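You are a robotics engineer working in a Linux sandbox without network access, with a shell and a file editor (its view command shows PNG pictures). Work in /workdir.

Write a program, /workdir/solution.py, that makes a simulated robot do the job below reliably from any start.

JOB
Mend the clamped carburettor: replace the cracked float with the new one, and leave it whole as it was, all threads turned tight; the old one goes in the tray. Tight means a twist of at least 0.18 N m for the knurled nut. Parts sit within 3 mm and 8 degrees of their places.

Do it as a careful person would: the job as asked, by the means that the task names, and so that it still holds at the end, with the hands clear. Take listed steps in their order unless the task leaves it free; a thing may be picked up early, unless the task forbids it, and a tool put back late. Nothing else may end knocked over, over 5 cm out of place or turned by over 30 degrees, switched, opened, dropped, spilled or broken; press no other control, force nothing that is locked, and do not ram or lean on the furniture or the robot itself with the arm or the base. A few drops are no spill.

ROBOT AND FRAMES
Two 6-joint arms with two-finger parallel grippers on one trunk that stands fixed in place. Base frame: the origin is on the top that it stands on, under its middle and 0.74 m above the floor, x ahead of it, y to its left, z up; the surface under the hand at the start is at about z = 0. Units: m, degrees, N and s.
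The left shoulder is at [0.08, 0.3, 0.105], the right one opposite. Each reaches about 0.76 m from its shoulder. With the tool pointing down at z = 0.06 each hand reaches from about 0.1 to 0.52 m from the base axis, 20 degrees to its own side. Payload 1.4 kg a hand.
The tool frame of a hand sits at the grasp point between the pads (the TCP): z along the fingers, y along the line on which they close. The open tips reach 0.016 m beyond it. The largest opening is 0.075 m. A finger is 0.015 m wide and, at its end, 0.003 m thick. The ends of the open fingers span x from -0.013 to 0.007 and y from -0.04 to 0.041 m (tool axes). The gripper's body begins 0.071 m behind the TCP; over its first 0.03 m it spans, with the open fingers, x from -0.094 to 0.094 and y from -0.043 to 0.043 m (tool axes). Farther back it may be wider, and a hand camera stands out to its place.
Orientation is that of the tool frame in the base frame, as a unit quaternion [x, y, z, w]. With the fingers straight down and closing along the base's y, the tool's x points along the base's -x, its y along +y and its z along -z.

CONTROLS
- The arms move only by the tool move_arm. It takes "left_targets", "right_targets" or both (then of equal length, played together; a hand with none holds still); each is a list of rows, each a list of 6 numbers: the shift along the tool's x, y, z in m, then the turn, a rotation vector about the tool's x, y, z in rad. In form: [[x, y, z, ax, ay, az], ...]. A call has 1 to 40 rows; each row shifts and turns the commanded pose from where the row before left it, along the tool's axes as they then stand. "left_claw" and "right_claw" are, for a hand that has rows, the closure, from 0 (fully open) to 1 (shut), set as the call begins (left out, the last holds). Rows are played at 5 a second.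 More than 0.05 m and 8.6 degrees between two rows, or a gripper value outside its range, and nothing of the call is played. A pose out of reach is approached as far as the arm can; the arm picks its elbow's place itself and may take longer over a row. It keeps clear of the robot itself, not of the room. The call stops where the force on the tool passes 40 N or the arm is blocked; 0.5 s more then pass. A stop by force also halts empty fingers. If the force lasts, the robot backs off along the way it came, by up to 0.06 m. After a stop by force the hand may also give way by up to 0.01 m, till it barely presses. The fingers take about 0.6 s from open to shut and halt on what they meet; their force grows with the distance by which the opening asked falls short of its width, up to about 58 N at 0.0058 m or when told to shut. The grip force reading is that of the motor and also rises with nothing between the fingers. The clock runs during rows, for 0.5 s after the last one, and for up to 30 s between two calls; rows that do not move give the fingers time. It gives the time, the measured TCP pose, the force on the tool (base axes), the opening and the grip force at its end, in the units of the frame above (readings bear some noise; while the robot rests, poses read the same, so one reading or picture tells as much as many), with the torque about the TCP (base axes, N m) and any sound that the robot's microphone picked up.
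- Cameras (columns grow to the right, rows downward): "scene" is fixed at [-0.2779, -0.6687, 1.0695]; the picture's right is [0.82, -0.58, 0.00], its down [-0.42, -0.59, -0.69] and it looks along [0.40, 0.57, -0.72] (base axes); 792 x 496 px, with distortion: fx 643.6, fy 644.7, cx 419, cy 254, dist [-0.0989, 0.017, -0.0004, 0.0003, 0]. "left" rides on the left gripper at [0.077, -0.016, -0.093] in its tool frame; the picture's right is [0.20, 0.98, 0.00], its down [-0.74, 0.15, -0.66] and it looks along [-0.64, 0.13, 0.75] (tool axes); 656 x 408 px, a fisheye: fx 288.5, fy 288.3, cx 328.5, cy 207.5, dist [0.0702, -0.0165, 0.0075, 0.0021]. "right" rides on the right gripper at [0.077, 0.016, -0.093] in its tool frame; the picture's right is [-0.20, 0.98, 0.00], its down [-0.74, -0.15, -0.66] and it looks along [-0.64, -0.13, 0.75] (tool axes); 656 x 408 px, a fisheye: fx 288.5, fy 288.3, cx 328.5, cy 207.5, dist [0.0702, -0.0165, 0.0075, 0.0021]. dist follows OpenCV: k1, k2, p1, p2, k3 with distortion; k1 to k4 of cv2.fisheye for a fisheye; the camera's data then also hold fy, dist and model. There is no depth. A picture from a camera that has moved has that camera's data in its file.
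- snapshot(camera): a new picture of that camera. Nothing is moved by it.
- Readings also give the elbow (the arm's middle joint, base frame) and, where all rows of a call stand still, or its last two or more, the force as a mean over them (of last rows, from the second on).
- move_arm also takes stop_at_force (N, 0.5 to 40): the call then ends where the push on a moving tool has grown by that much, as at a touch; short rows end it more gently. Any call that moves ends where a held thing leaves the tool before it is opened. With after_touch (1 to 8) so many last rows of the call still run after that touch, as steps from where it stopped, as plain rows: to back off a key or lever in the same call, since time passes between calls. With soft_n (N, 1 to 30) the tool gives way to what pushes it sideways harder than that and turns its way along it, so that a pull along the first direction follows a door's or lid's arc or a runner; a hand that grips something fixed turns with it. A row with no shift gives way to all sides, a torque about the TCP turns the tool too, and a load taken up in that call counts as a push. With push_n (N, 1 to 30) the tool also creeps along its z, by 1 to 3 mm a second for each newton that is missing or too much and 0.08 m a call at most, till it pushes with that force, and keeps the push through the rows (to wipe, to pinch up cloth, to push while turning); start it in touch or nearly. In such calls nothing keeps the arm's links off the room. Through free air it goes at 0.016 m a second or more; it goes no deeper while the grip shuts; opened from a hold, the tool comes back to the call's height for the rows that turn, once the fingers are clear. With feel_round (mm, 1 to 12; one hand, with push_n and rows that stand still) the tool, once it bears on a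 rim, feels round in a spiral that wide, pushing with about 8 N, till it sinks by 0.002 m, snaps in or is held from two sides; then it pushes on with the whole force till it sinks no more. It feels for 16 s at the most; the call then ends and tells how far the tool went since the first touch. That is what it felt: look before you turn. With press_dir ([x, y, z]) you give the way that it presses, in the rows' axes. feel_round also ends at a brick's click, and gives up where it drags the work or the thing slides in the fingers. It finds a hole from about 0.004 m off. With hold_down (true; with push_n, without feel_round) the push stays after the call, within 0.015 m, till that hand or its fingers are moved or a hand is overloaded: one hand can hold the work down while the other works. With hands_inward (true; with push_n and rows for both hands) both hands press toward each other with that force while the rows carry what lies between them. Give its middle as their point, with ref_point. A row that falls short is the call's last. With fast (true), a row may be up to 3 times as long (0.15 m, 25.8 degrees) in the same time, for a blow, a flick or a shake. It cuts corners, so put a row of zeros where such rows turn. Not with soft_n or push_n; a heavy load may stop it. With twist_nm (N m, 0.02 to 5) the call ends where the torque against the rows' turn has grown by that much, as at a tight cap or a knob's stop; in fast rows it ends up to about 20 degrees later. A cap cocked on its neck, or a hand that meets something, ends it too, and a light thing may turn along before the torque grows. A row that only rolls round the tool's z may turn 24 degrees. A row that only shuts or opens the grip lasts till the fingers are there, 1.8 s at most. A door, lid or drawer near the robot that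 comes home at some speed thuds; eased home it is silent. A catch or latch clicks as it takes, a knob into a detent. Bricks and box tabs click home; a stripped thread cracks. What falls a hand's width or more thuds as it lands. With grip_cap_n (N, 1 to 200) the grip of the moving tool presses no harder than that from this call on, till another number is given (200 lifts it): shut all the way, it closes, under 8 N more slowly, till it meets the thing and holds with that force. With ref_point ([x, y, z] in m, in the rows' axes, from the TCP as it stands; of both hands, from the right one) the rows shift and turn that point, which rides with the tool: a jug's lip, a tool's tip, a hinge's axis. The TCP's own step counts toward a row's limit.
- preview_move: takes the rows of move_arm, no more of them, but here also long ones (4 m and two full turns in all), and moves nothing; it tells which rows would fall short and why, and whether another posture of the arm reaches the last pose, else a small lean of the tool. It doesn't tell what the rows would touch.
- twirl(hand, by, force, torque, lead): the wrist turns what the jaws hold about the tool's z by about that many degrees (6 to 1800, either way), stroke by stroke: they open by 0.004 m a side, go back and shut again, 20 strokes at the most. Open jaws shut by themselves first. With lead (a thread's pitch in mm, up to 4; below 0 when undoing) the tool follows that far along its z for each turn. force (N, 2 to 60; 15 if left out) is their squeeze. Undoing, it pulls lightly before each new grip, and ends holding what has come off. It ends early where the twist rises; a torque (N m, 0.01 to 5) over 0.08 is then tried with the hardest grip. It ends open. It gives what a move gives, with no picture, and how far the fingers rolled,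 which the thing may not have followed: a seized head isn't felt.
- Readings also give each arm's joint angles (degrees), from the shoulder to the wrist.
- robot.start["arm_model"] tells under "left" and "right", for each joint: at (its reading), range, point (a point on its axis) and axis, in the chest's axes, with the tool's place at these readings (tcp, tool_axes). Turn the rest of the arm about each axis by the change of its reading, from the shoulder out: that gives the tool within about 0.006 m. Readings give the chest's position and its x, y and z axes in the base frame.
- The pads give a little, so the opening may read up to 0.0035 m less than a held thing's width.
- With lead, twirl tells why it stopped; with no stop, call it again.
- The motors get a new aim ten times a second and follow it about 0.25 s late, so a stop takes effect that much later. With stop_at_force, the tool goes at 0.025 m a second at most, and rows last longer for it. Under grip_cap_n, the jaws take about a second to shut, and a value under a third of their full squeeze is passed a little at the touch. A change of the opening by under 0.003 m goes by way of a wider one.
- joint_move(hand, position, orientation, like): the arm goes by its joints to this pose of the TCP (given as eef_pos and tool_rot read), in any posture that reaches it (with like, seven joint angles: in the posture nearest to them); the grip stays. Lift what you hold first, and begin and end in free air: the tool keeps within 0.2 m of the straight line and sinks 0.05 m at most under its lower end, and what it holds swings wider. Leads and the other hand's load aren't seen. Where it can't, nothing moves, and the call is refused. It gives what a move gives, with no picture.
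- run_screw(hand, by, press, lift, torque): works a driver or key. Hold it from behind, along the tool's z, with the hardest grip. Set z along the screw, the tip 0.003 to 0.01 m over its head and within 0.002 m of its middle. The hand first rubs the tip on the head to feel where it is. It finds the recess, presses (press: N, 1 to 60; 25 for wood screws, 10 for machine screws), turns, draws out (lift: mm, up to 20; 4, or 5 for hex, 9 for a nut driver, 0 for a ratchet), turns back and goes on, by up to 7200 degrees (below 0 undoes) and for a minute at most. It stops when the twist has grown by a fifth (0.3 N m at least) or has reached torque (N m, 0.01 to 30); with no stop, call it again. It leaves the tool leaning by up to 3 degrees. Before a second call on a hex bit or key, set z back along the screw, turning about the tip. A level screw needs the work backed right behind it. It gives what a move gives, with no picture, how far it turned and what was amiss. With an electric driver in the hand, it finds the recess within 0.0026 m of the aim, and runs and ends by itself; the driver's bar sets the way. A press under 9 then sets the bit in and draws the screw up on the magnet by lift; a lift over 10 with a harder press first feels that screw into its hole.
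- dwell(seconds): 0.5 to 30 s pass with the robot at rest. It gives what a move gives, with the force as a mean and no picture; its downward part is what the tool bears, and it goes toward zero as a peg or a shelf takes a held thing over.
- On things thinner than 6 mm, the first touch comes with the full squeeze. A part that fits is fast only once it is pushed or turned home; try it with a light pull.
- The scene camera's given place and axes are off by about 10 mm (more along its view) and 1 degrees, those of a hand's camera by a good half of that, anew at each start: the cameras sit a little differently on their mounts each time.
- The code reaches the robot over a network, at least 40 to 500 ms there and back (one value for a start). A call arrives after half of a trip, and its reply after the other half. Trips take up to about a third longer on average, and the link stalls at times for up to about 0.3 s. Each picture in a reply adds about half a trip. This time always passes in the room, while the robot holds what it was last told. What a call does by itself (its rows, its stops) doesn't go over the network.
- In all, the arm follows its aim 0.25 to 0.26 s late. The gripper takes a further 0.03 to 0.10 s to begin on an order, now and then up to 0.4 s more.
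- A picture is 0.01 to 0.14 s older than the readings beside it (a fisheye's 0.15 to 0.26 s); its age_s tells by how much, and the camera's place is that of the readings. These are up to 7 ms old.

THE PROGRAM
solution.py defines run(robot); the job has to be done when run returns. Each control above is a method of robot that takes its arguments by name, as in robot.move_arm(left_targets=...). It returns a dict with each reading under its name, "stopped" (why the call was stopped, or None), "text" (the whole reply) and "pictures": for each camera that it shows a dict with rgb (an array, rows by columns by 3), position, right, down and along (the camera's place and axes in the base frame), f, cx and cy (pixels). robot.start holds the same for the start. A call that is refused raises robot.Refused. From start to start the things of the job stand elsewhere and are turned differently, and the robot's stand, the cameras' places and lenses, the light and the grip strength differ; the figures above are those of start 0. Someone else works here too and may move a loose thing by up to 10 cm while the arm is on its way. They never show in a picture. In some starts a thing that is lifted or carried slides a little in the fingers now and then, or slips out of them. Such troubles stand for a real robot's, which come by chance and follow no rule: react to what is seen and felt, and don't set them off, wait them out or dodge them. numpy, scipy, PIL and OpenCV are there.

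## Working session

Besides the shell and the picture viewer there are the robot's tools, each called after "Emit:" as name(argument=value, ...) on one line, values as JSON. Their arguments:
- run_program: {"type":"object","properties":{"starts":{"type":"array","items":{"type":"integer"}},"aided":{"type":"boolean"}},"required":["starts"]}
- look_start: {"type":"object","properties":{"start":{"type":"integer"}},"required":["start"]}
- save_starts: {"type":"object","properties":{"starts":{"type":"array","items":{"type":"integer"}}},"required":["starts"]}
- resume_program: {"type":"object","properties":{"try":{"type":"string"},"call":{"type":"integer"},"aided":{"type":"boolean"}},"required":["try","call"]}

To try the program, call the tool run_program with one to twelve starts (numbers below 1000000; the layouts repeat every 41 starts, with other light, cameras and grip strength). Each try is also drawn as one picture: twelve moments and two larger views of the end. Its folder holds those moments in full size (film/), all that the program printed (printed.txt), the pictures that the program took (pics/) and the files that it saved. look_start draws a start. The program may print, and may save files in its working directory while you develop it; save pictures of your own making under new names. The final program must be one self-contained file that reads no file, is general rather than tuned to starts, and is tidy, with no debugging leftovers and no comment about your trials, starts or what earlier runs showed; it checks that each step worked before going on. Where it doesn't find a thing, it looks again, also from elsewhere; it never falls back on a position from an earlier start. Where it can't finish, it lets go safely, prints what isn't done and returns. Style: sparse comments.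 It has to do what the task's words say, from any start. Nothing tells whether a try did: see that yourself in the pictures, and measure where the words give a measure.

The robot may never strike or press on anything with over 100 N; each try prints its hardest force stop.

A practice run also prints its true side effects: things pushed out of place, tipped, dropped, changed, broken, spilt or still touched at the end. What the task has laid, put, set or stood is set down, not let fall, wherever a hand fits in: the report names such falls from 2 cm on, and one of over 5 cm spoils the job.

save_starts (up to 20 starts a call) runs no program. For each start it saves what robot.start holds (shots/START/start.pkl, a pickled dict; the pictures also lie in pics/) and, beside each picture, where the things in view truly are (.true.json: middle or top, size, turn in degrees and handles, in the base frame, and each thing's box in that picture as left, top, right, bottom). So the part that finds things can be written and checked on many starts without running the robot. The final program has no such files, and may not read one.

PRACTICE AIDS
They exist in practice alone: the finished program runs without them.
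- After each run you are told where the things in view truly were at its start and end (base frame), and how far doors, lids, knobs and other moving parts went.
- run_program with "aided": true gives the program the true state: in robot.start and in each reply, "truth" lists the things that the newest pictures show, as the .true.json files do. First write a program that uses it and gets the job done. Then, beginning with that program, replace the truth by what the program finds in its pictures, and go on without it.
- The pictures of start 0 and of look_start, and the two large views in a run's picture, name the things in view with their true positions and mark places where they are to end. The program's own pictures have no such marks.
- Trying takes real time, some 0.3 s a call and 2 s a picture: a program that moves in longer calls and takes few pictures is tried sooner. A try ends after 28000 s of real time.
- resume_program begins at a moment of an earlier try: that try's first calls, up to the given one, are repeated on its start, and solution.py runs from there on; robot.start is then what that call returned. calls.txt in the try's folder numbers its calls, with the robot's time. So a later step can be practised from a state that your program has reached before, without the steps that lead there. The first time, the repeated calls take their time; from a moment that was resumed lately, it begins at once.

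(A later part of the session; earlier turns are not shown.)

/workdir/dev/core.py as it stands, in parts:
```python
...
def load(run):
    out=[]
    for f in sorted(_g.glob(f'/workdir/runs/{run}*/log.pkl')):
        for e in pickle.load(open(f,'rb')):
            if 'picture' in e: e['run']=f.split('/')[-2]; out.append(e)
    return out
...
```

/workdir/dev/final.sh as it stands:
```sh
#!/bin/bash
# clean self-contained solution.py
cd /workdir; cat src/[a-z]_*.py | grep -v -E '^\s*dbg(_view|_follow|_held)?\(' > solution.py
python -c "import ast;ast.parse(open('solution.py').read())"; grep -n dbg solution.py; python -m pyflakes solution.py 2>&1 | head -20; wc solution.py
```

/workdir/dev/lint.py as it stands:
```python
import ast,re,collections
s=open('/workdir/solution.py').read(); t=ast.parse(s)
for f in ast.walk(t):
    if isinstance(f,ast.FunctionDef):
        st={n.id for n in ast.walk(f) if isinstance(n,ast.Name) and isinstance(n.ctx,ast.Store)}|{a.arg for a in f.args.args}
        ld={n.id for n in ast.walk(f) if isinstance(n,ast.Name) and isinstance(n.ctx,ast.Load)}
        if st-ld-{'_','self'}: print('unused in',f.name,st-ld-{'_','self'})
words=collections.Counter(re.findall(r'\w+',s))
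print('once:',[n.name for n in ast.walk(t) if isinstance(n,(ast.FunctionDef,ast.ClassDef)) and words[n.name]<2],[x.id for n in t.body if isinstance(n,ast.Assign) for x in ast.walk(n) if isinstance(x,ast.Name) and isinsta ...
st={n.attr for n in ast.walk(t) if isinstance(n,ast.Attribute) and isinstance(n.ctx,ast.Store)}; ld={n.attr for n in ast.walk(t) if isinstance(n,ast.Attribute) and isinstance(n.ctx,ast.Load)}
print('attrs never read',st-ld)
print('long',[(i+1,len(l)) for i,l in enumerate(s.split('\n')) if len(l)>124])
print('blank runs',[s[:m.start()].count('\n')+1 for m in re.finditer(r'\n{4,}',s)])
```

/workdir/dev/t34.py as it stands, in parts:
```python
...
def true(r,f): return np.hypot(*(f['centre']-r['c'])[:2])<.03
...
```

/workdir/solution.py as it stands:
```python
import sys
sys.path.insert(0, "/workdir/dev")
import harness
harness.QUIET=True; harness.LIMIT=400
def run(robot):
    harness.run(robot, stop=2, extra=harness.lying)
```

Emit:
run_program(starts=[100,101], aided=true)

```text
start 100: the program ran to its end; ended at 334 s after 151 calls; force stops 0; side effects: cf nut is still touched; picture: runs/054_start100/film.png
truly, at the start (base frame, m): clamped carburettor middle [0.2, 0.003, 0.053], turned -119.0 degrees; new float middle [0.193, 0.191, 0.011], turned 85.0 degrees; float cup middle [0.2, 0.003, 0.083], turned -119.0 degrees; knurled nut middle [0.2, 0.003, 0.107], turned -119.0 degrees; scrap top [0.213, -0.255, 0.004], turned -89.0 degrees; choke knob middle [0.448, -0.318, 0.054], slid to 0.0 (shut 0.0, open 0.013); pilot jet middle [0.495, -0.315, 0.083], turned -70.0 degrees; idle screw middle [0.483, -0.352, 0.079], turned to 180.0 degrees (shut 0.0, open 540.0); throttle lever middle [0.47, -0.343, 0.047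], turned to -0.0 degrees (shut 0.0, open 75.0); stripped carburettor middle [0.493, -0.308, 0.046], turned -70.0 degrees; oily cotton waste middle [0.367, -0.234, 0.016]; carburettor leaflet middle [0.419, 0.222, 0.133], turned -86.0 degrees; bowl screw middle [0.51, -0.189, 0.003], turned 72.0 degrees; bowl screw middle [0.56, -0.237, 0.003], turned 9.0 degrees; twin float middle [0.554, -0.201, 0.009], turned -67.0 degrees; plunger nut middle [0.528, -0.164, 0.006], turned -125.0 degrees
truly, at the end (base frame, m): clamped carburettor middle [0.201, 0.003, 0.053], turned -119.0 degrees; new float middle [0.193, 0.191, 0.011], turned 85.0 degrees; float cup middle [0.201, 0.003, 0.083], turned -146.0 degrees; knurled nut middle [0.175, 0.418, 0.145], turned -57.0 degrees; scrap top [0.213, -0.255, 0.004], turned -89.0 degrees; pebble middle [0.212, 0.447, 0.002], turned -40.0 degrees; sweet wrapper middle [0.233, 0.459, 0.0], its own corners [[0.211, 0.456, 0.0], [0.249, 0.445, 0.0], [0.255, 0.462, 0.0], [0.216, 0.474, 0.0]], 100% lying open; big screwdriver middle [0.307, -0.461, 0.013], turned 33.0 degrees; tray middle [0.213, -0.255, 0.012], turned -89.0 degrees; oily cotton waste middle [0.367, -0.234, 0.016]; choke knob middle [0.448, -0.318, 0.054], slid to 0.0 (shut 0.0, open 0.013); fallen leaf middle [0.02, 0.63, 0.002], turned 153.0 degrees; throttle lever middle [0.47, -0.343, 0.047], turned to -0.0 degrees (shut 0.0, open 75.0); idle screw middle [0.483, -0.352, 0.079], turned to 180.0 degrees (shut 0.0, open 540.0); carburettor leaflet middle [0.419, 0.222, 0.133], turned -86.0 degrees; pilot jet middle [0.495, -0.315, 0.083], turned -70.0 degrees
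truly, parts that move: choke knob slides from 0 (shut) to 13 (open) mm: 0 at the start, 0 to 0 on the way, 0 at the end; idle screw turns from 0 (shut) to 540 (open) degrees: 180 at the start, 180 to 180 on the way, 180 at the end; throttle lever turns from 0 (shut) to 75 (open) degrees: -0 at the start, -0 to -0 on the way, -0 at the end
[151] FINISHED
real 337.19571685791016 robot 333.7

start 101: the program ran to its end; ended at 306 s after 156 calls; force stops 0; side effects: cf nut is still touched; picture: runs/054_start101/film.png
truly, at the start (base frame, m): clamped carburettor middle [0.249, 0.025, 0.053], turned -88.0 degrees; new float middle [0.21, 0.14, 0.011], turned 69.0 degrees; float cup middle [0.249, 0.025, 0.083], turned -88.0 degrees; knurled nut middle [0.249, 0.025, 0.107], turned -88.0 degrees; scrap top [0.178, -0.12, 0.004], turned -100.0 degrees; idle screw middle [0.483, -0.252, 0.079], turned to 180.0 degrees (shut 0.0, open 540.0); choke knob middle [0.448, -0.218, 0.054], slid to 0.0 (shut 0.0, open 0.013); throttle lever middle [0.47, -0.243, 0.047], turned to -0.0 degrees (shut 0.0, open 75.0); carburettor leaflet middle [0.416, 0.369, 0.133], turned -75.0 degrees; stripped carburettor middle [0.493, -0.208, 0.046], turned -70.0 degrees; oily cotton waste middle [0.367, -0.134, 0.016]; float pin middle [0.553, -0.324, 0.001], turned -37.0 degrees; jet needle middle [0.57, -0.289, 0.001], turned -44.0 degrees; big screwdriver middle [0.307, -0.361, 0.013], turned 33.0 degrees; fallen leaf middle [0.484, -0.452, 0.001], turned -120.0 degrees; float bowl middle [0.572, -0.396, 0.02], turned -48.0 degrees
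truly, at the end (base frame, m): clamped carburettor middle [0.248, 0.025, 0.053], turned -88.0 degrees; new float middle [0.21, 0.14, 0.011], turned 69.0 degrees; float cup middle [0.248, 0.026, 0.083], turned -95.0 degrees; knurled nut middle [0.238, 0.379, 0.136], turned 136.0 degrees; scrap top [0.178, -0.12, 0.004], turned -100.0 degrees; big screwdriver middle [0.307, -0.361, 0.013], turned 33.0 degrees; carburettor leaflet middle [0.431, 0.371, 0.133], turned -76.0 degrees; pebble middle [0.212, 0.547, 0.002], turned -40.0 degrees; sweet wrapper middle [0.233, 0.559, 0.0], its own corners [[0.211, 0.556, 0.0], [0.249, 0.545, 0.0], [0.255, 0.562, 0.0], [0.216, 0.574, 0.0]], 100% lying open; tray middle [0.178, -0.12, 0.012], turned -100.0 degrees; fallen leaf middle [0.484, -0.452, 0.001], turned -120.0 degrees; choke knob middle [0.448, -0.218, 0.054], slid to 0.0 (shut 0.0, open 0.013); idle screw middle [0.483, -0.252, 0.079], turned to 180.0 degrees (shut 0.0, open 540.0); throttle lever middle [0.47, -0.243, 0.047], turned to -0.0 degrees (shut 0.0, open 75.0); oily cotton waste middle [0.367, -0.134, 0.016]; pilot jet middle [0.495, -0.215, 0.083], turned -70.0 degrees
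truly, parts that move: idle screw turns from 0 (shut) to 540 (open) degrees: 180 at the start, 180 to 180 on the way, 180 at the end; choke knob slides from 0 (shut) to 13 (open) mm: 0 at the start, 0 to 0 on the way, 0 at the end; throttle lever turns from 0 (shut) to 75 (open) degrees: -0 at the start, -0 to -0 on the way, -0 at the end
[156] FINISHED
real 319.4668126106262 robot 305.6
```

```bash
cd /workdir; for s in 100 101; do echo == $s; grep -E '####|>>>|plan|spotted|grasp |shut|truth|grip nut|regrip' runs/054_start$s/dbg.txt | sed -E 's/truth.*(knurl[^]]*\][T0-9]*).*/\1/' | awk '/LAID/{f=1} f' | grep -v ' truth' | cut -c1-130 | head -45; done
```

```text
== 100
[84 195] #### LAID
[87 201]   knurl[225, 373, -4]T90
[87 201] spotted nut 0.671 [218.88 366.64   5.7 ]
[88 201] plan nut 25.067 0.0 [-0.42  0.91  0.02]
[91 208]   knurl[225, 373, -4]T90
[91 208] spotted nut 0.871 [222.83 367.89   4.43]
[94 214] grasp nut miss [0.73 0.49 5.73] [0.8 0.6 7.6]
[95 217] shut 0.015 0.015
[95 217] #### ENDWISE True
[98 225]   knurl[100, 117, 132]T90
[98 225] grip nut [0.57 0.77 0.81 0.59] [-3.29 -5.3  23.98] [ -4.9  -11.9    2.15   0.06  -5.33  -0.  ]
[106 240]   knurl[101, 119, -1]T90
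[106 240] spotted nut 0.699 [ 98.77 125.83   9.93]
[107 240] plan nut -19.223 0.0 [ 0.94 -0.33  0.  ]
[110 251]   knurl[101, 119, -1]T90
[110 251] spotted nut 0.828 [ 97.4  125.58  11.24]
[113 257] grasp nut miss [ 0.82  0.66 -0.32] [-0.2 -0.4  0.8]
[114 259] shut 0.025 0.025
[114 259] #### ENDWISE False
[117 267]   knurl[229, 370, 135]T90
[117 267] grip nut [1.   1.   0.39 0.28] [-7.04 -0.12  6.03] [ 0.24 -0.12 -0.21 -0.   -0.59  0.  ]
[120 271]   knurl[183, 410, 135]T90
[120 271] grip nut [1.   1.   0.48 0.37] [-7.18 -0.05  6.27] [-0.89  0.21 -0.81 -0.55 -4.5  -0.  ]
[128 288]   knurl[182, 409, -4]T90
[128 288] spotted nut 0.789 [169.59 405.9   11.77]
[128 288] regrip nut -90.0 (array([-11.04,   4.49,   1.26]), np.float64(0.9968759397281689)) [1.99 1.03 2.96] [-0.1  1.2 -0.1]
[129 292] grasp nut miss [ 3.89  1.59 -0.76] [ 0.3 -0.2 -0.5]
[130 294] shut 0.025 0.025
[132 297]   knurl[187, 412, 25]T90
[132 297] grip nut [0.58 0.61 0.28 0.27] [-5.81  0.26 13.85] [-1.03  0.26 -1.76  0.01  3.04  0.  ]
[140 314]   knurl[178, 419, 0]
[140 314] spotted nut 0.841 [172.59 408.5    4.45]
[141 314] plan nut -16.085 0.0 [ 0. -0.  1.]
[144 323]   knurl[178, 419, 0]
[144 323] spotted nut 0.868 [169.79 410.09   5.12]
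[147 329] grasp nut miss [ 0.61  0.69 -0.62] [ 0.9 -0.2 -1. ]
[148 331] shut 0.025 0.025
[148 331] #### ENDWISE False
[151 334]   knurl[175, 418, 137]
[151 334] #### RESULT 84 151
[151 334] >>> FINISHED
== 101
[89 187] #### LAID
[92 192]   knurl[262, 404, -5]T90
[92 192] spotted nut 0.635 [253.09 408.37  -3.46]
[93 192] plan nut 32.005 20.0 [-0.53  0.85  0.01]
[96 199]   knurl[262, 404, -5]T90
[96 199] spotted nut 0.772 [244.78 403.76  25.85]
[97 199] plan nut 29.772 0.0 [-0.5   0.87  0.03]
[100 202]   knurl[262, 404, -5]T90
[100 202] spotted nut 0.902 [244.97 405.69  11.37]
[103 208] grasp nut miss [-4.27 -2.44  1.71] [-2.4 -0.6  3.3]
[104 210] shut 0.015 0.015
[104 210] #### ENDWISE True
[107 217]   knurl[107, 98, 122]T92
[107 217] grip nut [0.68 0.95 0.95 0.27] [-7.5   8.31 13.53] [-4.7   5.92 -0.86  0.05 -0.14 -0.  ]
[113 226]   knurl[107, 101, -5]T90
[113 226] spotted nut 0.651 [ 99.54 100.3   13.1 ]
[114 226] plan nut -159.821 20.0 [0.94 0.34 0.01]
[117 235]   knurl[107, 101, -5]T90
[117 235] spotted nut 0.803 [96.2  96.71 13.62]
[120 240] grasp nut miss [-0.41  0.6  -0.39] [-0.5  0.7 -0.4]
[121 242] shut 0.025 0.025
[121 242] #### ENDWISE False
[125 252]   knurl[234, 382, 122]T108
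[125 252] grip nut [0.99 0.94 0.94 0.17] [11.08 -0.49  3.28] [-0.72 -0.49 -3.62 -0.12  8.87  0.  ]
[133 268]   knurl[231, 384, -3]T90
[133 268] spotted nut 0.915 [214.39 378.14   8.89]
[133 268] regrip nut 90.0 (array([-5.56, -3.55, -3.93]), np.float64(0.9996864528683449)) [-0.83 -0.22  3.69] [-0.8 -0.6 -0.1]
[134 271] grasp nut miss [-0.09  0.29  3.94] [-1.3  0.1  3.9]
[135 273] shut 0.025 0.025
[137 275]   knurl[231, 385, 22]T90
[137 275] grip nut [0.95 0.88 0.54 0.32] [ 0.89  0.04 16.49] [ 2.04  0.04 -0.23 -0.15 -1.45 -0.  ]
[145 290]   knurl[241, 378, 0]
[145 290] spotted nut 0.777 [222.81 376.91  12.84]
[146 290] plan nut 25.315 0.0 [ 0. -0.  1.]
[149 296]   knurl[241, 378, 0]
[149 296] spotted nut 0.938 [222.55 376.81   6.39]
[152 301] grasp nut miss [0.75 1.98 0.92] [ 1.1  0.2 -0.3]
[153 303] shut 0.025 0.025
[153 303] #### ENDWISE False
[156 306]   knurl[238, 379, 128]
[156 306] #### RESULT 89 156
[156 306] >>> FINISHED
```

```bash
cd /workdir; rm -rf dev/src_v36; cp -r src dev/src_v36; dev/final.sh; python dev/lint.py; awk 'length>124{print FILENAME": "FNR": "length}' solution.py; grep -n -i -E 'HUEW|harness|truth|open\(|pickle' solution.py; cp solution.py dev/solution_v36.py
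```

```text
python3.13: No module named pyflakes
 1839 11269 89520 solution.py
once: [] []
attrs never read set()
long []
blank runs []
```

Emit:
run_program(starts=[122,123,124,125,126,127,128,129,130,131])

```text
start 122: the program ran to its end; ended at 503 s after 241 calls; force stops 0; side effects: none; picture: runs/055_start122/film.png
truly, at the start (base frame, m): clamped carburettor middle [0.217, 0.026, 0.053], turned -105.0 degrees; new float middle [0.264, 0.228, 0.011], turned -44.0 degrees; float cup middle [0.217, 0.026, 0.083], turned -105.0 degrees; knurled nut middle [0.217, 0.026, 0.107], turned -105.0 degrees; scrap top [0.215, -0.188, 0.004], turned -101.0 degrees; choke knob middle [0.448, -0.318, 0.054], slid to 0.0 (shut 0.0, open 0.013); pilot jet middle [0.495, -0.315, 0.083], turned -70.0 degrees; idle screw middle [0.483, -0.352, 0.079], turned to 180.0 degrees (shut 0.0, open 540.0); throttle lever middle [0.47, -0.343, 0.047], turned to -0.0 degrees (shut 0.0, open 75.0); stripped carburettor middle [0.493, -0.308, 0.046], turned -70.0 degrees; oily cotton waste middle [0.367, -0.234, 0.016]; carburettor leaflet middle [0.425, 0.213, 0.133], turned -96.0 degrees; bowl screw middle [0.56, -0.237, 0.003], turned 9.0 degrees; plunger nut middle [0.528, -0.164, 0.006], turned -125.0 degrees; pebble middle [0.212, 0.447, 0.002], turned -40.0 degrees; sweet wrapper middle [0.233, 0.459, 0.0], its own corners [[0.211, 0.456, 0.0], [0.249, 0.445, 0.0], [0.255, 0.462, 0.0], [0.216, 0.474, 0.0]], 100% lying open
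truly, at the end (base frame, m): clamped carburettor middle [0.217, 0.026, 0.053], turned -105.0 degrees; float cup middle [0.217, 0.027, 0.083], turned -29.0 degrees; knurled nut middle [0.217, 0.026, 0.107], turned -51.0 degrees; cracked float middle [0.218, -0.187, 0.015], turned 172.0 degrees; scrap top [0.215, -0.188, 0.004], turned -101.0 degrees; pebble middle [0.212, 0.447, 0.002], turned -40.0 degrees; sweet wrapper middle [0.233, 0.459, 0.0], its own corners [[0.211, 0.456, 0.0], [0.249, 0.445, 0.0], [0.255, 0.462, 0.0], [0.216, 0.474, 0.0]], 100% lying open; big screwdriver middle [0.307, -0.461, 0.013], turned 33.0 degrees; tray middle [0.215, -0.188, 0.012], turned -101.0 degrees; oily cotton waste middle [0.367, -0.234, 0.016]; choke knob middle [0.448, -0.318, 0.054], slid to 0.0 (shut 0.0, open 0.013); throttle lever middle [0.47, -0.343, 0.047], turned to -0.0 degrees (shut 0.0, open 75.0); idle screw middle [0.483, -0.352, 0.079], turned to 180.0 degrees (shut 0.0, open 540.0); carburettor leaflet middle [0.425, 0.213, 0.133], turned -96.0 degrees; pilot jet middle [0.495, -0.315, 0.083], turned -70.0 degrees; stripped carburettor middle [0.493, -0.308, 0.046], turned -70.0 degrees
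truly, parts that move: choke knob slides from 0 (shut) to 13 (open) mm: 0 at the start, 0 to 0 on the way, 0 at the end; idle screw turns from 0 (shut) to 540 (open) degrees: 180 at the start, 180 to 180 on the way, 180 at the end; throttle lever turns from 0 (shut) to 75 (open) degrees: -0 at the start, -0 to -0 on the way, -0 at the end
The nut took a twist of 0.35 N m.
Done.

start 123: the program ran to its end; ended at 468 s after 238 calls; force stops 0; side effects: none; picture: runs/055_start123/film.png
truly, at the start (base frame, m): clamped carburettor middle [0.172, 0.03, 0.053], turned -94.0 degrees; new float middle [0.234, 0.359, 0.011], turned -141.0 degrees; float cup middle [0.172, 0.03, 0.083], turned -94.0 degrees; knurled nut middle [0.172, 0.03, 0.107], turned -94.0 degrees; scrap top [0.216, -0.15, 0.004], turned -100.0 degrees; idle screw middle [0.483, -0.252, 0.079], turned to 180.0 degrees (shut 0.0, open 540.0); choke knob middle [0.448, -0.218, 0.054], slid to 0.0 (shut 0.0, open 0.013); carburettor leaflet middle [0.417, 0.315, 0.133], turned -83.0 degrees; throttle lever middle [0.47, -0.243, 0.047], turned to -0.0 degrees (shut 0.0, open 75.0); stripped carburettor middle [0.493, -0.208, 0.046], turned -70.0 degrees; oily cotton waste middle [0.367, -0.134, 0.016]; float pin middle [0.553, -0.324, 0.001], turned -37.0 degrees; jet needle middle [0.57, -0.289, 0.001], turned -44.0 degrees; big screwdriver middle [0.307, -0.361, 0.013], turned 33.0 degrees; fallen leaf middle [0.484, -0.452, 0.001], turned -120.0 degrees; float bowl middle [0.572, -0.396, 0.02], turned -48.0 degrees
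truly, at the end (base frame, m): clamped carburettor middle [0.172, 0.03, 0.053], turned -94.0 degrees; float cup middle [0.172, 0.03, 0.083], turned -100.0 degrees; knurled nut middle [0.172, 0.03, 0.107], turned 85.0 degrees; cracked float middle [0.219, -0.147, 0.015], turned -7.0 degrees; scrap top [0.216, -0.15, 0.004], turned -100.0 degrees; big screwdriver middle [0.307, -0.361, 0.013], turned 33.0 degrees; carburettor leaflet middle [0.42, 0.317, 0.133], turned -82.0 degrees; tray middle [0.216, -0.15, 0.012], turned -100.0 degrees; choke knob middle [0.448, -0.218, 0.054], slid to 0.0 (shut 0.0, open 0.013); idle screw middle [0.483, -0.252, 0.079], turned to 180.0 degrees (shut 0.0, open 540.0); throttle lever middle [0.47, -0.243, 0.047], turned to -0.0 degrees (shut 0.0, open 75.0); fallen leaf middle [0.484, -0.452, 0.001], turned -120.0 degrees; oily cotton waste middle [0.367, -0.134, 0.016]; pilot jet middle [0.495, -0.215, 0.083], turned -70.0 degrees; stripped carburettor middle [0.493, -0.208, 0.046], turned -70.0 degrees; float pin middle [0.553, -0.324, 0.001], turned -37.0 degrees
truly, parts that move: idle screw turns from 0 (shut) to 540 (open) degrees: 180 at the start, 180 to 180 on the way, 180 at the end; choke knob slides from 0 (shut) to 13 (open) mm: 0 at the start, 0 to 0 on the way, 0 at the end; throttle lever turns from 0 (shut) to 75 (open) degrees: -0 at the start, -0 to -0 on the way, -0 at the end
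Trying again: the nut has been moved.
The nut took a twist of 0.36 N m.
Done.

start 124: the program ran to its end; ended at 509 s after 246 calls; force stops 0; side effects: none; picture: runs/055_start124/film.png
truly, at the start (base frame, m): clamped carburettor middle [0.203, 0.025, 0.053], turned -147.0 degrees; new float middle [0.173, 0.235, 0.011], turned -52.0 degrees; float cup middle [0.203, 0.025, 0.083], turned -147.0 degrees; knurled nut middle [0.203, 0.025, 0.107], turned -147.0 degrees; scrap top [0.224, -0.238, 0.004], turned -115.0 degrees; choke knob middle [0.448, -0.318, 0.054], slid to 0.0 (shut 0.0, open 0.013); pilot jet middle [0.495, -0.315, 0.083], turned -70.0 degrees; idle screw middle [0.483, -0.352, 0.079], turned to 180.0 degrees (shut 0.0, open 540.0); throttle lever middle [0.47, -0.343, 0.047], turned to -0.0 degrees (shut 0.0, open 75.0); oily cotton waste middle [0.367, -0.234, 0.016]; carburettor leaflet middle [0.398, 0.216, 0.133], turned -91.0 degrees; stripped carburettor middle [0.493, -0.308, 0.046], turned -70.0 degrees; bowl screw middle [0.51, -0.189, 0.003], turned 72.0 degrees; bowl screw middle [0.56, -0.237, 0.003], turned 9.0 degrees; twin float middle [0.554, -0.201, 0.009], turned -67.0 degrees; tray middle [0.224, -0.238, 0.012], turned -115.0 degrees
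truly, at the end (base frame, m): clamped carburettor middle [0.203, 0.025, 0.053], turned -147.0 degrees; float cup middle [0.203, 0.026, 0.083], turned 82.0 degrees; knurled nut middle [0.203, 0.025, 0.107], turned -2.0 degrees; cracked float middle [0.226, -0.241, 0.015], turned -132.0 degrees; scrap top [0.224, -0.238, 0.004], turned -115.0 degrees; pebble middle [0.212, 0.447, 0.002], turned -40.0 degrees; sweet wrapper middle [0.233, 0.459, 0.0], its own corners [[0.211, 0.456, 0.0], [0.249, 0.445, 0.0], [0.255, 0.462, 0.0], [0.216, 0.474, 0.0]], 100% lying open; big screwdriver middle [0.307, -0.461, 0.013], turned 33.0 degrees; tray middle [0.224, -0.238, 0.012], turned -115.0 degrees; carburettor leaflet middle [0.398, 0.216, 0.133], turned -91.0 degrees; oily cotton waste middle [0.367, -0.234, 0.016]; choke knob middle [0.448, -0.318, 0.054], slid to 0.0 (shut 0.0, open 0.013); fallen leaf middle [0.02, 0.63, 0.002], turned 153.0 degrees; throttle lever middle [0.47, -0.343, 0.047], turned to -0.0 degrees (shut 0.0, open 75.0); idle screw middle [0.483, -0.352, 0.079], turned to 180.0 degrees (shut 0.0, open 540.0); pilot jet middle [0.495, -0.315, 0.083], turned -70.0 degrees
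truly, parts that move: choke knob slides from 0 (shut) to 13 (open) mm: 0 at the start, 0 to 0 on the way, 0 at the end; idle screw turns from 0 (shut) to 540 (open) degrees: 180 at the start, 180 to 180 on the way, 180 at the end; throttle lever turns from 0 (shut) to 75 (open) degrees: -0 at the start, -0 to -0 on the way, -0 at the end
The nut took a twist of 0.35 N m.
Done.

start 125: the program ran to its end; ended at 480 s after 243 calls; force stops 0; side effects: none; picture: runs/055_start125/film.png
truly, at the start (base frame, m): clamped carburettor middle [0.151, 0.01, 0.053], turned -87.0 degrees; new float middle [0.38, -0.062, 0.011], turned 155.0 degrees; float cup middle [0.151, 0.01, 0.083], turned -87.0 degrees; knurled nut middle [0.151, 0.01, 0.107], turned -87.0 degrees; scrap top [0.23, -0.157, 0.004], turned -107.0 degrees; choke knob middle [0.448, -0.268, 0.054], slid to 0.0 (shut 0.0, open 0.013); idle screw middle [0.483, -0.302, 0.079], turned to 180.0 degrees (shut 0.0, open 540.0); throttle lever middle [0.47, -0.293, 0.047], turned to -0.0 degrees (shut 0.0, open 75.0); pilot jet middle [0.495, -0.265, 0.083], turned -70.0 degrees; carburettor leaflet middle [0.428, 0.267, 0.133], turned -91.0 degrees; stripped carburettor middle [0.493, -0.258, 0.046], turned -70.0 degrees; oily cotton waste middle [0.367, -0.184, 0.016]; jet needle middle [0.57, -0.339, 0.001], turned -44.0 degrees; bowl screw middle [0.51, -0.139, 0.003], turned 72.0 degrees; big screwdriver middle [0.307, -0.411, 0.013], turned 33.0 degrees; twin float middle [0.554, -0.151, 0.009], turned -67.0 degrees
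truly, at the end (base frame, m): clamped carburettor middle [0.15, 0.01, 0.053], turned -88.0 degrees; float cup middle [0.151, 0.009, 0.083], turned -139.0 degrees; knurled nut middle [0.15, 0.01, 0.107], turned 84.0 degrees; cracked float middle [0.23, -0.155, 0.015], turned -174.0 degrees; scrap top [0.23, -0.157, 0.004], turned -107.0 degrees; big screwdriver middle [0.307, -0.411, 0.013], turned 33.0 degrees; pebble middle [0.212, 0.497, 0.002], turned -40.0 degrees; sweet wrapper middle [0.233, 0.509, 0.0], its own corners [[0.211, 0.506, 0.0], [0.249, 0.495, 0.0], [0.255, 0.512, 0.0], [0.216, 0.524, 0.0]], 100% lying open; tray middle [0.23, -0.157, 0.012], turned -107.0 degrees; carburettor leaflet middle [0.428, 0.267, 0.133], turned -91.0 degrees; choke knob middle [0.448, -0.268, 0.054], slid to 0.0 (shut 0.0, open 0.013); oily cotton waste middle [0.367, -0.184, 0.016]; throttle lever middle [0.47, -0.293, 0.047], turned to -0.0 degrees (shut 0.0, open 75.0); idle screw middle [0.483, -0.302, 0.079], turned to 180.0 degrees (shut 0.0, open 540.0); pilot jet middle [0.495, -0.265, 0.083], turned -70.0 degrees; fallen leaf middle [0.484, -0.502, 0.001], turned -120.0 degrees
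truly, parts that move: choke knob slides from 0 (shut) to 13 (open) mm: 0 at the start, 0 to 0 on the way, 0 at the end; idle screw turns from 0 (shut) to 540 (open) degrees: 180 at the start, 180 to 180 on the way, 180 at the end; throttle lever turns from 0 (shut) to 75 (open) degrees: -0 at the start, -0 to -0 on the way, -0 at the end
The nut took a twist of 0.35 N m.
Done.

start 126: the program ran to its end; ended at 485 s after 238 calls; force stops 0; side effects: none; picture: runs/055_start126/film.png
truly, at the start (base frame, m): clamped carburettor middle [0.168, 0.059, 0.053], turned -112.0 degrees; new float middle [0.173, 0.198, 0.011], turned 138.0 degrees; float cup middle [0.168, 0.059, 0.083], turned -112.0 degrees; knurled nut middle [0.168, 0.059, 0.107], turned -112.0 degrees; scrap top [0.18, -0.135, 0.004], turned -105.0 degrees; idle screw middle [0.483, -0.252, 0.079], turned to 180.0 degrees (shut 0.0, open 540.0); choke knob middle [0.448, -0.218, 0.054], slid to 0.0 (shut 0.0, open 0.013); throttle lever middle [0.47, -0.243, 0.047], turned to -0.0 degrees (shut 0.0, open 75.0); carburettor leaflet middle [0.409, 0.324, 0.133], turned -105.0 degrees; stripped carburettor middle [0.493, -0.208, 0.046], turned -70.0 degrees; oily cotton waste middle [0.367, -0.134, 0.016]; float pin middle [0.553, -0.324, 0.001], turned -37.0 degrees; jet needle middle [0.57, -0.289, 0.001], turned -44.0 degrees; big screwdriver middle [0.307, -0.361, 0.013], turned 33.0 degrees; fallen leaf middle [0.484, -0.452, 0.001], turned -120.0 degrees; float bowl middle [0.572, -0.396, 0.02], turned -48.0 degrees
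truly, at the end (base frame, m): clamped carburettor middle [0.168, 0.059, 0.053], turned -112.0 degrees; float cup middle [0.169, 0.059, 0.083], turned -114.0 degrees; knurled nut middle [0.168, 0.059, 0.107], turned 63.0 degrees; cracked float middle [0.183, -0.133, 0.015], turned -89.0 degrees; scrap top [0.18, -0.135, 0.004], turned -105.0 degrees; big screwdriver middle [0.307, -0.361, 0.013], turned 33.0 degrees; carburettor leaflet middle [0.409, 0.324, 0.133], turned -105.0 degrees; tray middle [0.18, -0.135, 0.012], turned -105.0 degrees; choke knob middle [0.448, -0.218, 0.054], slid to 0.0 (shut 0.0, open 0.013); idle screw middle [0.483, -0.252, 0.079], turned to 180.0 degrees (shut 0.0, open 540.0); throttle lever middle [0.47, -0.243, 0.047], turned to -0.0 degrees (shut 0.0, open 75.0); oily cotton waste middle [0.367, -0.134, 0.016]; pilot jet middle [0.495, -0.215, 0.083], turned -70.0 degrees; stripped carburettor middle [0.493, -0.208, 0.046], turned -70.0 degrees; fallen leaf middle [0.02, 0.73, 0.002], turned 153.0 degrees; float pin middle [0.553, -0.324, 0.001], turned -37.0 degrees
truly, parts that move: idle screw turns from 0 (shut) to 540 (open) degrees: 180 at the start, 180 to 180 on the way, 180 at the end; choke knob slides from 0 (shut) to 13 (open) mm: 0 at the start, 0 to 0 on the way, 0 at the end; throttle lever turns from 0 (shut) to 75 (open) degrees: -0 at the start, -0 to -0 on the way, -0 at the end
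Trying again: the tray was not where it had been.
The nut took a twist of 0.38 N m.
Done.

start 127: the program ran to its end; ended at 496 s after 237 calls; force stops 0; side effects: none; picture: runs/055_start127/film.png
truly, at the start (base frame, m): clamped carburettor middle [0.091, 0.12, 0.053], turned -102.0 degrees; new float middle [0.22, 0.251, 0.011], turned -149.0 degrees; float cup middle [0.091, 0.12, 0.083], turned -102.0 degrees; knurled nut middle [0.091, 0.12, 0.107], turned -102.0 degrees; scrap top [0.229, -0.063, 0.004], turned -80.0 degrees; idle screw middle [0.483, -0.252, 0.079], turned to 180.0 degrees (shut 0.0, open 540.0); choke knob middle [0.448, -0.218, 0.054], slid to 0.0 (shut 0.0, open 0.013); throttle lever middle [0.47, -0.243, 0.047], turned to -0.0 degrees (shut 0.0, open 75.0); carburettor leaflet middle [0.413, 0.358, 0.133], turned -74.0 degrees; stripped carburettor middle [0.493, -0.208, 0.046], turned -70.0 degrees; oily cotton waste middle [0.367, -0.134, 0.016]; jet needle middle [0.57, -0.289, 0.001], turned -44.0 degrees; big screwdriver middle [0.307, -0.361, 0.013], turned 33.0 degrees; fallen leaf middle [0.484, -0.452, 0.001], turned -120.0 degrees; float bowl middle [0.572, -0.396, 0.02], turned -48.0 degrees; bowl screw middle [0.51, -0.089, 0.003], turned 72.0 degrees
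truly, at the end (base frame, m): clamped carburettor middle [0.091, 0.121, 0.053], turned -102.0 degrees; float cup middle [0.091, 0.121, 0.083], turned -88.0 degrees; knurled nut middle [0.091, 0.121, 0.107], turned 68.0 degrees; cracked float middle [0.229, -0.063, 0.015], turned -92.0 degrees; scrap top [0.229, -0.063, 0.004], turned -80.0 degrees; big screwdriver middle [0.307, -0.361, 0.013], turned 33.0 degrees; carburettor leaflet middle [0.413, 0.358, 0.133], turned -74.0 degrees; choke knob middle [0.448, -0.218, 0.054], slid to 0.0 (shut 0.0, open 0.013); fallen leaf middle [0.484, -0.452, 0.001], turned -120.0 degrees; idle screw middle [0.483, -0.252, 0.079], turned to 180.0 degrees (shut 0.0, open 540.0); throttle lever middle [0.47, -0.243, 0.047], turned to -0.0 degrees (shut 0.0, open 75.0); oily cotton waste middle [0.367, -0.134, 0.016]; tray middle [0.229, -0.063, 0.012], turned -80.0 degrees; pilot jet middle [0.495, -0.215, 0.083], turned -70.0 degrees; fallen leaf middle [0.02, 0.73, 0.002], turned 153.0 degrees; stripped carburettor middle [0.493, -0.208, 0.046], turned -70.0 degrees
truly, parts that move: idle screw turns from 0 (shut) to 540 (open) degrees: 180 at the start, 180 to 180 on the way, 180 at the end; choke knob slides from 0 (shut) to 13 (open) mm: 0 at the start, 0 to 0 on the way, 0 at the end; throttle lever turns from 0 (shut) to 75 (open) degrees: -0 at the start, -0 to -0 on the way, -0 at the end
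The nut took a twist of 0.35 N m.
Done.

start 128: the program ran to its end; ended at 491 s after 248 calls; force stops 0; side effects: none; picture: runs/055_start128/film.png
truly, at the start (base frame, m): clamped carburettor middle [0.129, -0.035, 0.053], turned -86.0 degrees; new float middle [0.243, 0.088, 0.011], turned -123.0 degrees; float cup middle [0.129, -0.035, 0.083], turned -86.0 degrees; knurled nut middle [0.129, -0.035, 0.107], turned -86.0 degrees; scrap top [0.214, -0.211, 0.004], turned -70.0 degrees; oily cotton waste middle [0.367, -0.284, 0.016]; choke knob middle [0.448, -0.368, 0.054], slid to 0.0 (shut 0.0, open 0.013); carburettor leaflet middle [0.417, 0.214, 0.133], turned -96.0 degrees; stripped carburettor middle [0.493, -0.358, 0.046], turned -70.0 degrees; throttle lever middle [0.47, -0.393, 0.047], turned to -0.0 degrees (shut 0.0, open 75.0); idle screw middle [0.483, -0.402, 0.079], turned to 180.0 degrees (shut 0.0, open 540.0); bowl screw middle [0.51, -0.239, 0.003], turned 72.0 degrees; sweet wrapper middle [0.233, 0.409, 0.0], its own corners [[0.211, 0.406, 0.0], [0.249, 0.395, 0.0], [0.255, 0.412, 0.0], [0.216, 0.424, 0.0]], 100% lying open; pebble middle [0.212, 0.397, 0.002], turned -40.0 degrees; plunger nut middle [0.528, -0.214, 0.006], turned -125.0 degrees; twin float middle [0.554, -0.251, 0.009], turned -67.0 degrees
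truly, at the end (base frame, m): clamped carburettor middle [0.129, -0.035, 0.053], turned -86.0 degrees; new float middle [0.129, -0.035, 0.077], turned -123.0 degrees; float cup middle [0.128, -0.035, 0.083], turned -91.0 degrees; knurled nut middle [0.129, -0.035, 0.107], turned -96.0 degrees; cracked float middle [0.213, -0.217, 0.015], turned 168.0 degrees; scrap top [0.214, -0.211, 0.004], turned -70.0 degrees; pebble middle [0.212, 0.397, 0.002], turned -40.0 degrees; sweet wrapper middle [0.233, 0.409, 0.0], its own corners [[0.211, 0.406, 0.0], [0.249, 0.395, 0.0], [0.255, 0.412, 0.0], [0.216, 0.424, 0.0]], 100% lying open; big screwdriver middle [0.307, -0.511, 0.013], turned 33.0 degrees; tray middle [0.214, -0.211, 0.012], turned -70.0 degrees; oily cotton waste middle [0.367, -0.284, 0.016]; choke knob middle [0.448, -0.368, 0.054], slid to 0.0 (shut 0.0, open 0.013); carburettor leaflet middle [0.417, 0.214, 0.133], turned -96.0 degrees; throttle lever middle [0.47, -0.393, 0.047], turned to -0.0 degrees (shut 0.0, open 75.0); idle screw middle [0.483, -0.402, 0.079], turned to 180.0 degrees (shut 0.0, open 540.0); pilot jet middle [0.495, -0.365, 0.083], turned -70.0 degrees
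truly, parts that move: choke knob slides from 0 (shut) to 13 (open) mm: 0 at the start, 0 to 0 on the way, 0 at the end; throttle lever turns from 0 (shut) to 75 (open) degrees: -0 at the start, -0 to -0 on the way, -0 at the end; idle screw turns from 0 (shut) to 540 (open) degrees: 180 at the start, 180 to 180 on the way, 180 at the end
The nut took a twist of 0.36 N m.
Done.

start 129: the program ran to its end; ended at 495 s after 236 calls; force stops 0; side effects: none; picture: runs/055_start129/film.png
truly, at the start (base frame, m): clamped carburettor middle [0.15, 0.038, 0.053], turned -136.0 degrees; new float middle [0.323, 0.087, 0.011], turned 27.0 degrees; float cup middle [0.15, 0.038, 0.083], turned -136.0 degrees; knurled nut middle [0.15, 0.038, 0.107], turned -136.0 degrees; scrap top [0.174, -0.133, 0.004], turned -89.0 degrees; idle screw middle [0.483, -0.252, 0.079], turned to 180.0 degrees (shut 0.0, open 540.0); choke knob middle [0.448, -0.218, 0.054], slid to 0.0 (shut 0.0, open 0.013); throttle lever middle [0.47, -0.243, 0.047], turned to -0.0 degrees (shut 0.0, open 75.0); carburettor leaflet middle [0.412, 0.364, 0.133], turned -101.0 degrees; stripped carburettor middle [0.493, -0.208, 0.046], turned -70.0 degrees; oily cotton waste middle [0.367, -0.134, 0.016]; float pin middle [0.553, -0.324, 0.001], turned -37.0 degrees; jet needle middle [0.57, -0.289, 0.001], turned -44.0 degrees; big screwdriver middle [0.307, -0.361, 0.013], turned 33.0 degrees; fallen leaf middle [0.484, -0.452, 0.001], turned -120.0 degrees; float bowl middle [0.572, -0.396, 0.02], turned -48.0 degrees
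truly, at the end (base frame, m): clamped carburettor middle [0.15, 0.037, 0.053], turned -136.0 degrees; float cup middle [0.151, 0.037, 0.083], turned -137.0 degrees; knurled nut middle [0.15, 0.037, 0.107], turned 153.0 degrees; cracked float middle [0.175, -0.131, 0.015], turned -109.0 degrees; scrap top [0.174, -0.133, 0.004], turned -89.0 degrees; big screwdriver middle [0.307, -0.361, 0.013], turned 33.0 degrees; carburettor leaflet middle [0.412, 0.364, 0.133], turned -101.0 degrees; tray middle [0.174, -0.133, 0.012], turned -89.0 degrees; choke knob middle [0.448, -0.218, 0.054], slid to 0.0 (shut 0.0, open 0.013); fallen leaf middle [0.484, -0.452, 0.001], turned -120.0 degrees; idle screw middle [0.483, -0.252, 0.079], turned to 180.0 degrees (shut 0.0, open 540.0); throttle lever middle [0.47, -0.243, 0.047], turned to -0.0 degrees (shut 0.0, open 75.0); oily cotton waste middle [0.367, -0.134, 0.016]; pilot jet middle [0.495, -0.215, 0.083], turned -70.0 degrees; stripped carburettor middle [0.493, -0.208, 0.046], turned -70.0 degrees; fallen leaf middle [0.02, 0.73, 0.002], turned 153.0 degrees
truly, parts that move: idle screw turns from 0 (shut) to 540 (open) degrees: 180 at the start, 180 to 180 on the way, 180 at the end; choke knob slides from 0 (shut) to 13 (open) mm: 0 at the start, 0 to 0 on the way, 0 at the end; throttle lever turns from 0 (shut) to 75 (open) degrees: -0 at the start, -0 to -0 on the way, -0 at the end
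Trying again: the nut slipped from the fingers.
The nut took a twist of 0.35 N m.
Done.

start 130: the program ran to its end; ended at 506 s after 248 calls; force stops 0; side effects: none; picture: runs/055_start130/film.png
truly, at the start (base frame, m): clamped carburettor middle [0.225, 0.005, 0.053], turned -102.0 degrees; new float middle [0.289, 0.132, 0.011], turned 62.0 degrees; float cup middle [0.225, 0.005, 0.083], turned -102.0 degrees; knurled nut middle [0.225, 0.005, 0.107], turned -102.0 degrees; scrap top [0.175, -0.202, 0.004], turned -87.0 degrees; choke knob middle [0.448, -0.318, 0.054], slid to 0.0 (shut 0.0, open 0.013); pilot jet middle [0.495, -0.315, 0.083], turned -70.0 degrees; idle screw middle [0.483, -0.352, 0.079], turned to 180.0 degrees (shut 0.0, open 540.0); throttle lever middle [0.47, -0.343, 0.047], turned to -0.0 degrees (shut 0.0, open 75.0); oily cotton waste middle [0.367, -0.234, 0.016]; stripped carburettor middle [0.493, -0.308, 0.046], turned -70.0 degrees; carburettor leaflet middle [0.43, 0.22, 0.133], turned -90.0 degrees; bowl screw middle [0.56, -0.237, 0.003], turned 9.0 degrees; twin float middle [0.554, -0.201, 0.009], turned -67.0 degrees; pebble middle [0.212, 0.447, 0.002], turned -40.0 degrees; jet needle middle [0.57, -0.389, 0.001], turned -44.0 degrees
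truly, at the end (base frame, m): clamped carburettor middle [0.225, 0.005, 0.053], turned -102.0 degrees; float cup middle [0.225, 0.006, 0.083], turned -81.0 degrees; knurled nut middle [0.225, 0.005, 0.107], turned 140.0 degrees; cracked float middle [0.18, -0.202, 0.015], turned 180.0 degrees; scrap top [0.175, -0.202, 0.004], turned -87.0 degrees; sweet wrapper middle [0.233, 0.459, 0.0], its own corners [[0.211, 0.456, 0.0], [0.249, 0.445, 0.0], [0.255, 0.462, 0.0], [0.216, 0.474, 0.0]], 100% lying open; big screwdriver middle [0.307, -0.461, 0.013], turned 33.0 degrees; tray middle [0.175, -0.202, 0.012], turned -87.0 degrees; oily cotton waste middle [0.367, -0.234, 0.016]; choke knob middle [0.448, -0.318, 0.054], slid to 0.0 (shut 0.0, open 0.013); throttle lever middle [0.47, -0.343, 0.047], turned to -0.0 degrees (shut 0.0, open 75.0); idle screw middle [0.483, -0.352, 0.079], turned to 180.0 degrees (shut 0.0, open 540.0); fallen leaf middle [0.02, 0.63, 0.002], turned 153.0 degrees; pilot jet middle [0.495, -0.315, 0.083], turned -70.0 degrees; carburettor leaflet middle [0.43, 0.22, 0.133], turned -90.0 degrees; stripped carburettor middle [0.493, -0.308, 0.046], turned -70.0 degrees
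truly, parts that move: choke knob slides from 0 (shut) to 13 (open) mm: 0 at the start, 0 to 0 on the way, 0 at the end; idle screw turns from 0 (shut) to 540 (open) degrees: 180 at the start, 180 to 180 on the way, 180 at the end; throttle lever turns from 0 (shut) to 75 (open) degrees: -0 at the start, -0 to -0 on the way, -0 at the end
The nut took a twist of 0.36 N m.
Done.

start 131: the program ran to its end; ended at 457 s after 227 calls; force stops 0; side effects: none; picture: runs/055_start131/film.png
truly, at the start (base frame, m): clamped carburettor middle [0.164, 0.067, 0.053], turned -64.0 degrees; new float middle [0.175, 0.232, 0.011], turned -14.0 degrees; float cup middle [0.164, 0.067, 0.083], turned -64.0 degrees; knurled nut middle [0.164, 0.067, 0.107], turned -64.0 degrees; scrap top [0.159, -0.163, 0.004], turned -60.0 degrees; idle screw middle [0.433, -0.302, 0.079], turned to 180.0 degrees (shut 0.0, open 540.0); pilot jet middle [0.445, -0.265, 0.083], turned -70.0 degrees; choke knob middle [0.398, -0.268, 0.054], slid to 0.0 (shut 0.0, open 0.013); throttle lever middle [0.42, -0.293, 0.047], turned to -0.0 degrees (shut 0.0, open 75.0); stripped carburettor middle [0.443, -0.258, 0.046], turned -70.0 degrees; sweet wrapper middle [0.183, 0.509, 0.0], its own corners [[0.161, 0.506, 0.0], [0.199, 0.495, 0.0], [0.205, 0.512, 0.0], [0.166, 0.524, 0.0]], 100% lying open; pebble middle [0.162, 0.497, 0.002], turned -40.0 degrees; oily cotton waste middle [0.317, -0.184, 0.016]; jet needle middle [0.52, -0.339, 0.001], turned -44.0 degrees; float pin middle [0.503, -0.374, 0.001], turned -37.0 degrees; bowl screw middle [0.51, -0.187, 0.003], turned 9.0 degrees
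truly, at the end (base frame, m): clamped carburettor middle [0.164, 0.067, 0.053], turned -64.0 degrees; float cup middle [0.165, 0.068, 0.083], turned -77.0 degrees; knurled nut middle [0.164, 0.067, 0.107], turned 124.0 degrees; cracked float middle [0.162, -0.167, 0.015], turned -53.0 degrees; scrap top [0.159, -0.163, 0.004], turned -60.0 degrees; big screwdriver middle [0.257, -0.411, 0.013], turned 33.0 degrees; carburettor leaflet middle [0.375, 0.282, 0.133], turned -89.0 degrees; choke knob middle [0.398, -0.268, 0.054], slid to 0.0 (shut 0.0, open 0.013); tray middle [0.159, -0.163, 0.012], turned -60.0 degrees; idle screw middle [0.433, -0.302, 0.079], turned to 180.0 degrees (shut 0.0, open 540.0); throttle lever middle [0.42, -0.293, 0.047], turned to -0.0 degrees (shut 0.0, open 75.0); oily cotton waste middle [0.317, -0.184, 0.016]; pilot jet middle [0.445, -0.265, 0.083], turned -70.0 degrees; fallen leaf middle [0.434, -0.502, 0.001], turned -120.0 degrees; stripped carburettor middle [0.443, -0.258, 0.046], turned -70.0 degrees; float bowl middle [0.522, -0.446, 0.02], turned -48.0 degrees
truly, parts that move: idle screw turns from 0 (shut) to 540 (open) degrees: 180 at the start, 180 to 180 on the way, 180 at the end; choke knob slides from 0 (shut) to 13 (open) mm: 0 at the start, 0 to 0 on the way, 0 at the end; throttle lever turns from 0 (shut) to 75 (open) degrees: -0 at the start, -0 to -0 on the way, -0 at the end
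The nut took a twist of 0.35 N m.
Done.
```

```bash
cd /workdir; cat dev/vf.py; echo ------; cat dev/vg.py; ls runs/055_start131 runs/055_start131/film | head -40
```

```text
import sys,cv2,numpy as np,glob,json
# crops round the carburettor in the later film frames
C={100:(0.2,0.003),101:(0.249,0.025),102:(0.146,0.043),103:(0.237,0.001),104:(0.189,-0.011),105:(0.191,0.149),106:(0.207,-0.067),107:(0.155,-0.145),108:(0.184,0.084),109:(0.107,0.143)}
rows=[]
for s,xy in C.items():
    d=f'runs/046_start{s}'
    js=sorted(glob.glob(d+'/pics/*scene*.json'))
    j=json.load(open(js[0]))
    p=np.array([*xy,0.07])-np.array(j['position'])
    x,y,z=[p@np.array(j[k]) for k in('right','down','along')]
    u,v=int(j['cx']+j['f']*x/z),int(j['cy']+j['f']*y/z)
    row=[]
    for f in sorted(glob.glob(d+'/film/*.png'))[5:]:
        im=cv2.imread(f); k=im.shape[1]/792
        im=cv2.resize(im,None,fx=1/k,fy=1/k)
        im=cv2.copyMakeBorder(im,60,60,60,60,0)
        c=cv2.resize(im[v+20:v+100,u+20:u+100],(150,150),interpolation=cv2.INTER_CUBIC)
        cv2.putText(c,f"{s} {f.split('_')[-1][:-4]}",(2,12),0,.45,(0,255,255),1); row.append(c)
    rows.append(np.hstack(row))
cv2.imwrite('/tmp/m.png',np.vstack(rows))
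------
import sys,cv2,numpy as np,glob,json,os
C={102:(0.146,0.043,233,345),105:(0.191,0.149,345,470),109:(0.107,0.143,330,450)}
rows=[]
for s,(x,y,t0,t1) in C.items():
    d=f'runs/046_start{s}'
    T={int(l.split()[0]):float(l.split()[1]) for l in open(d+'/calls.txt') if l[0].isdigit()}
    row=[]
    for f in sorted(glob.glob(d+'/pics/*.png')):
        n=int(os.path.basename(f)[:3])
        if 'scene' in f or not t0<T.get(n,0)<t1: continue
        j=json.load(open(f[:-4]+'.json'))
        p=np.array([x,y,0.08])-np.array(j['position'])
        if np.linalg.norm(p)>0.25: continue
        q=np.array([p@np.array(j[k]) for k in('right','down','along')])
        r=np.hypot(q[0],q[1]); th=np.arctan2(r,q[2])
        u,v=int(j['cx']+j['f']*th*q[0]/r),int(j['cy']+j['f']*th*q[1]/r)
        if not(0<u<656 and 0<v<408): continue
        im=cv2.copyMakeBorder(cv2.imread(f),90,90,90,90,0)
        c=im[v:v+180,u:u+180].copy(); cv2.putText(c,f"{s} #{n} {T[n]:.0f}s",(2,12),0,.45,(0,255,255),1); row.append(c)
    row=row[:7]
    while len(row)<7: row.append(np.zeros((180,180,3),np.uint8))
    rows.append(np.hstack(row))
cv2.imwrite('/tmp/m.png',np.vstack(rows))
runs/055_start131:
calls.txt
film
film.png
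pics
printed.txt
solution.py

runs/055_start131/film:
00_0s.png
01_19s.png
02_37s.png
03_69s.png
04_103s.png
05_125s.png
06_164s.png
07_201s.png
08_255s.png
09_323s.png
10_382s.png
11_457s.png
```

Emit:
save_starts(starts=[131])

```text
shots/131: start.pkl, pics/000_scene.true.json, pics/000_right.true.json, pics/000_left.true.json
```

```bash
cd /workdir; python - <<'E'
import json,glob
for f in glob.glob('shots/131/pics/*.true.json'):
    d=json.load(open(f)); d=d if isinstance(d,list) else d.get('things',d)
    for t in d:
        if 'leaflet' in t['name']: print(f,{k:t[k] for k in t if k in('centre','middle','turn','yaw')})
E
sed -n 1,6p runs/055_start122/calls.txt | cut -c1-150
cat > dev/vi.py <<'E'
import sys,cv2,numpy as np,glob,json,os,re
# last four hand views over the carburettor before the nut goes back, per start
run=sys.argv[1]; C=eval(sys.argv[2]); rows=[]
for s,(x,y) in C.items():
    d=f'runs/{run}_start{s}'; views=[]
    for f in sorted(glob.glob(d+'/pics/*.png')):
        if 'scene' in f: continue
        n=int(os.path.basename(f)[:3]); j=json.load(open(f[:-4]+'.json')); p=np.array([x,y,0.08])-np.array(j['position'])
        q=np.array([p@np.array(j[k]) for k in('right','down','along')]); r=np.hypot(q[0],q[1]); th=np.arctan2(r,q[2])
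        tool=np.array(j['position'])+0.12*np.array(j['along'])
        if np.hypot(*(tool[:2]-[x,y]))>.035: continue
        u,v=int(j['cx']+j['f']*th*q[0]/r),int(j['cy']+j['f']*th*q[1]/r)
        im=cv2.copyMakeBorder(cv2.imread(f),90,90,90,90,0); c=cv2.resize(im[v:v+180,u:u+180],(125,125),interpolation=cv2.INTER_AREA)
        cv2.putText(c,f"{s} #{n}",(2,12),0,.45,(0,255,255),1); views.append(c)
    views=views[-11:]; rows.append(np.hstack([views[0]*0]*(11-len(views))+views))
cv2.imwrite('/tmp/m.png',np.vstack(rows))
E
python dev/vi.py 055 "{122:(.217,.026),123:(.172,.03),124:(.203,.025),125:(.151,.01),126:(.168,.059),127:(.091,.12),128:(.129,-.035),129:(.15,.038),130:(.225,.005),131:(.164,.067)}"
```

```text
1 1.3 s preview_move
2 4.5 s move_arm
3 4.8 s preview_move
4 8.1 s move_arm
5 8.3 s snapshot
6 9.6 s preview_move
```

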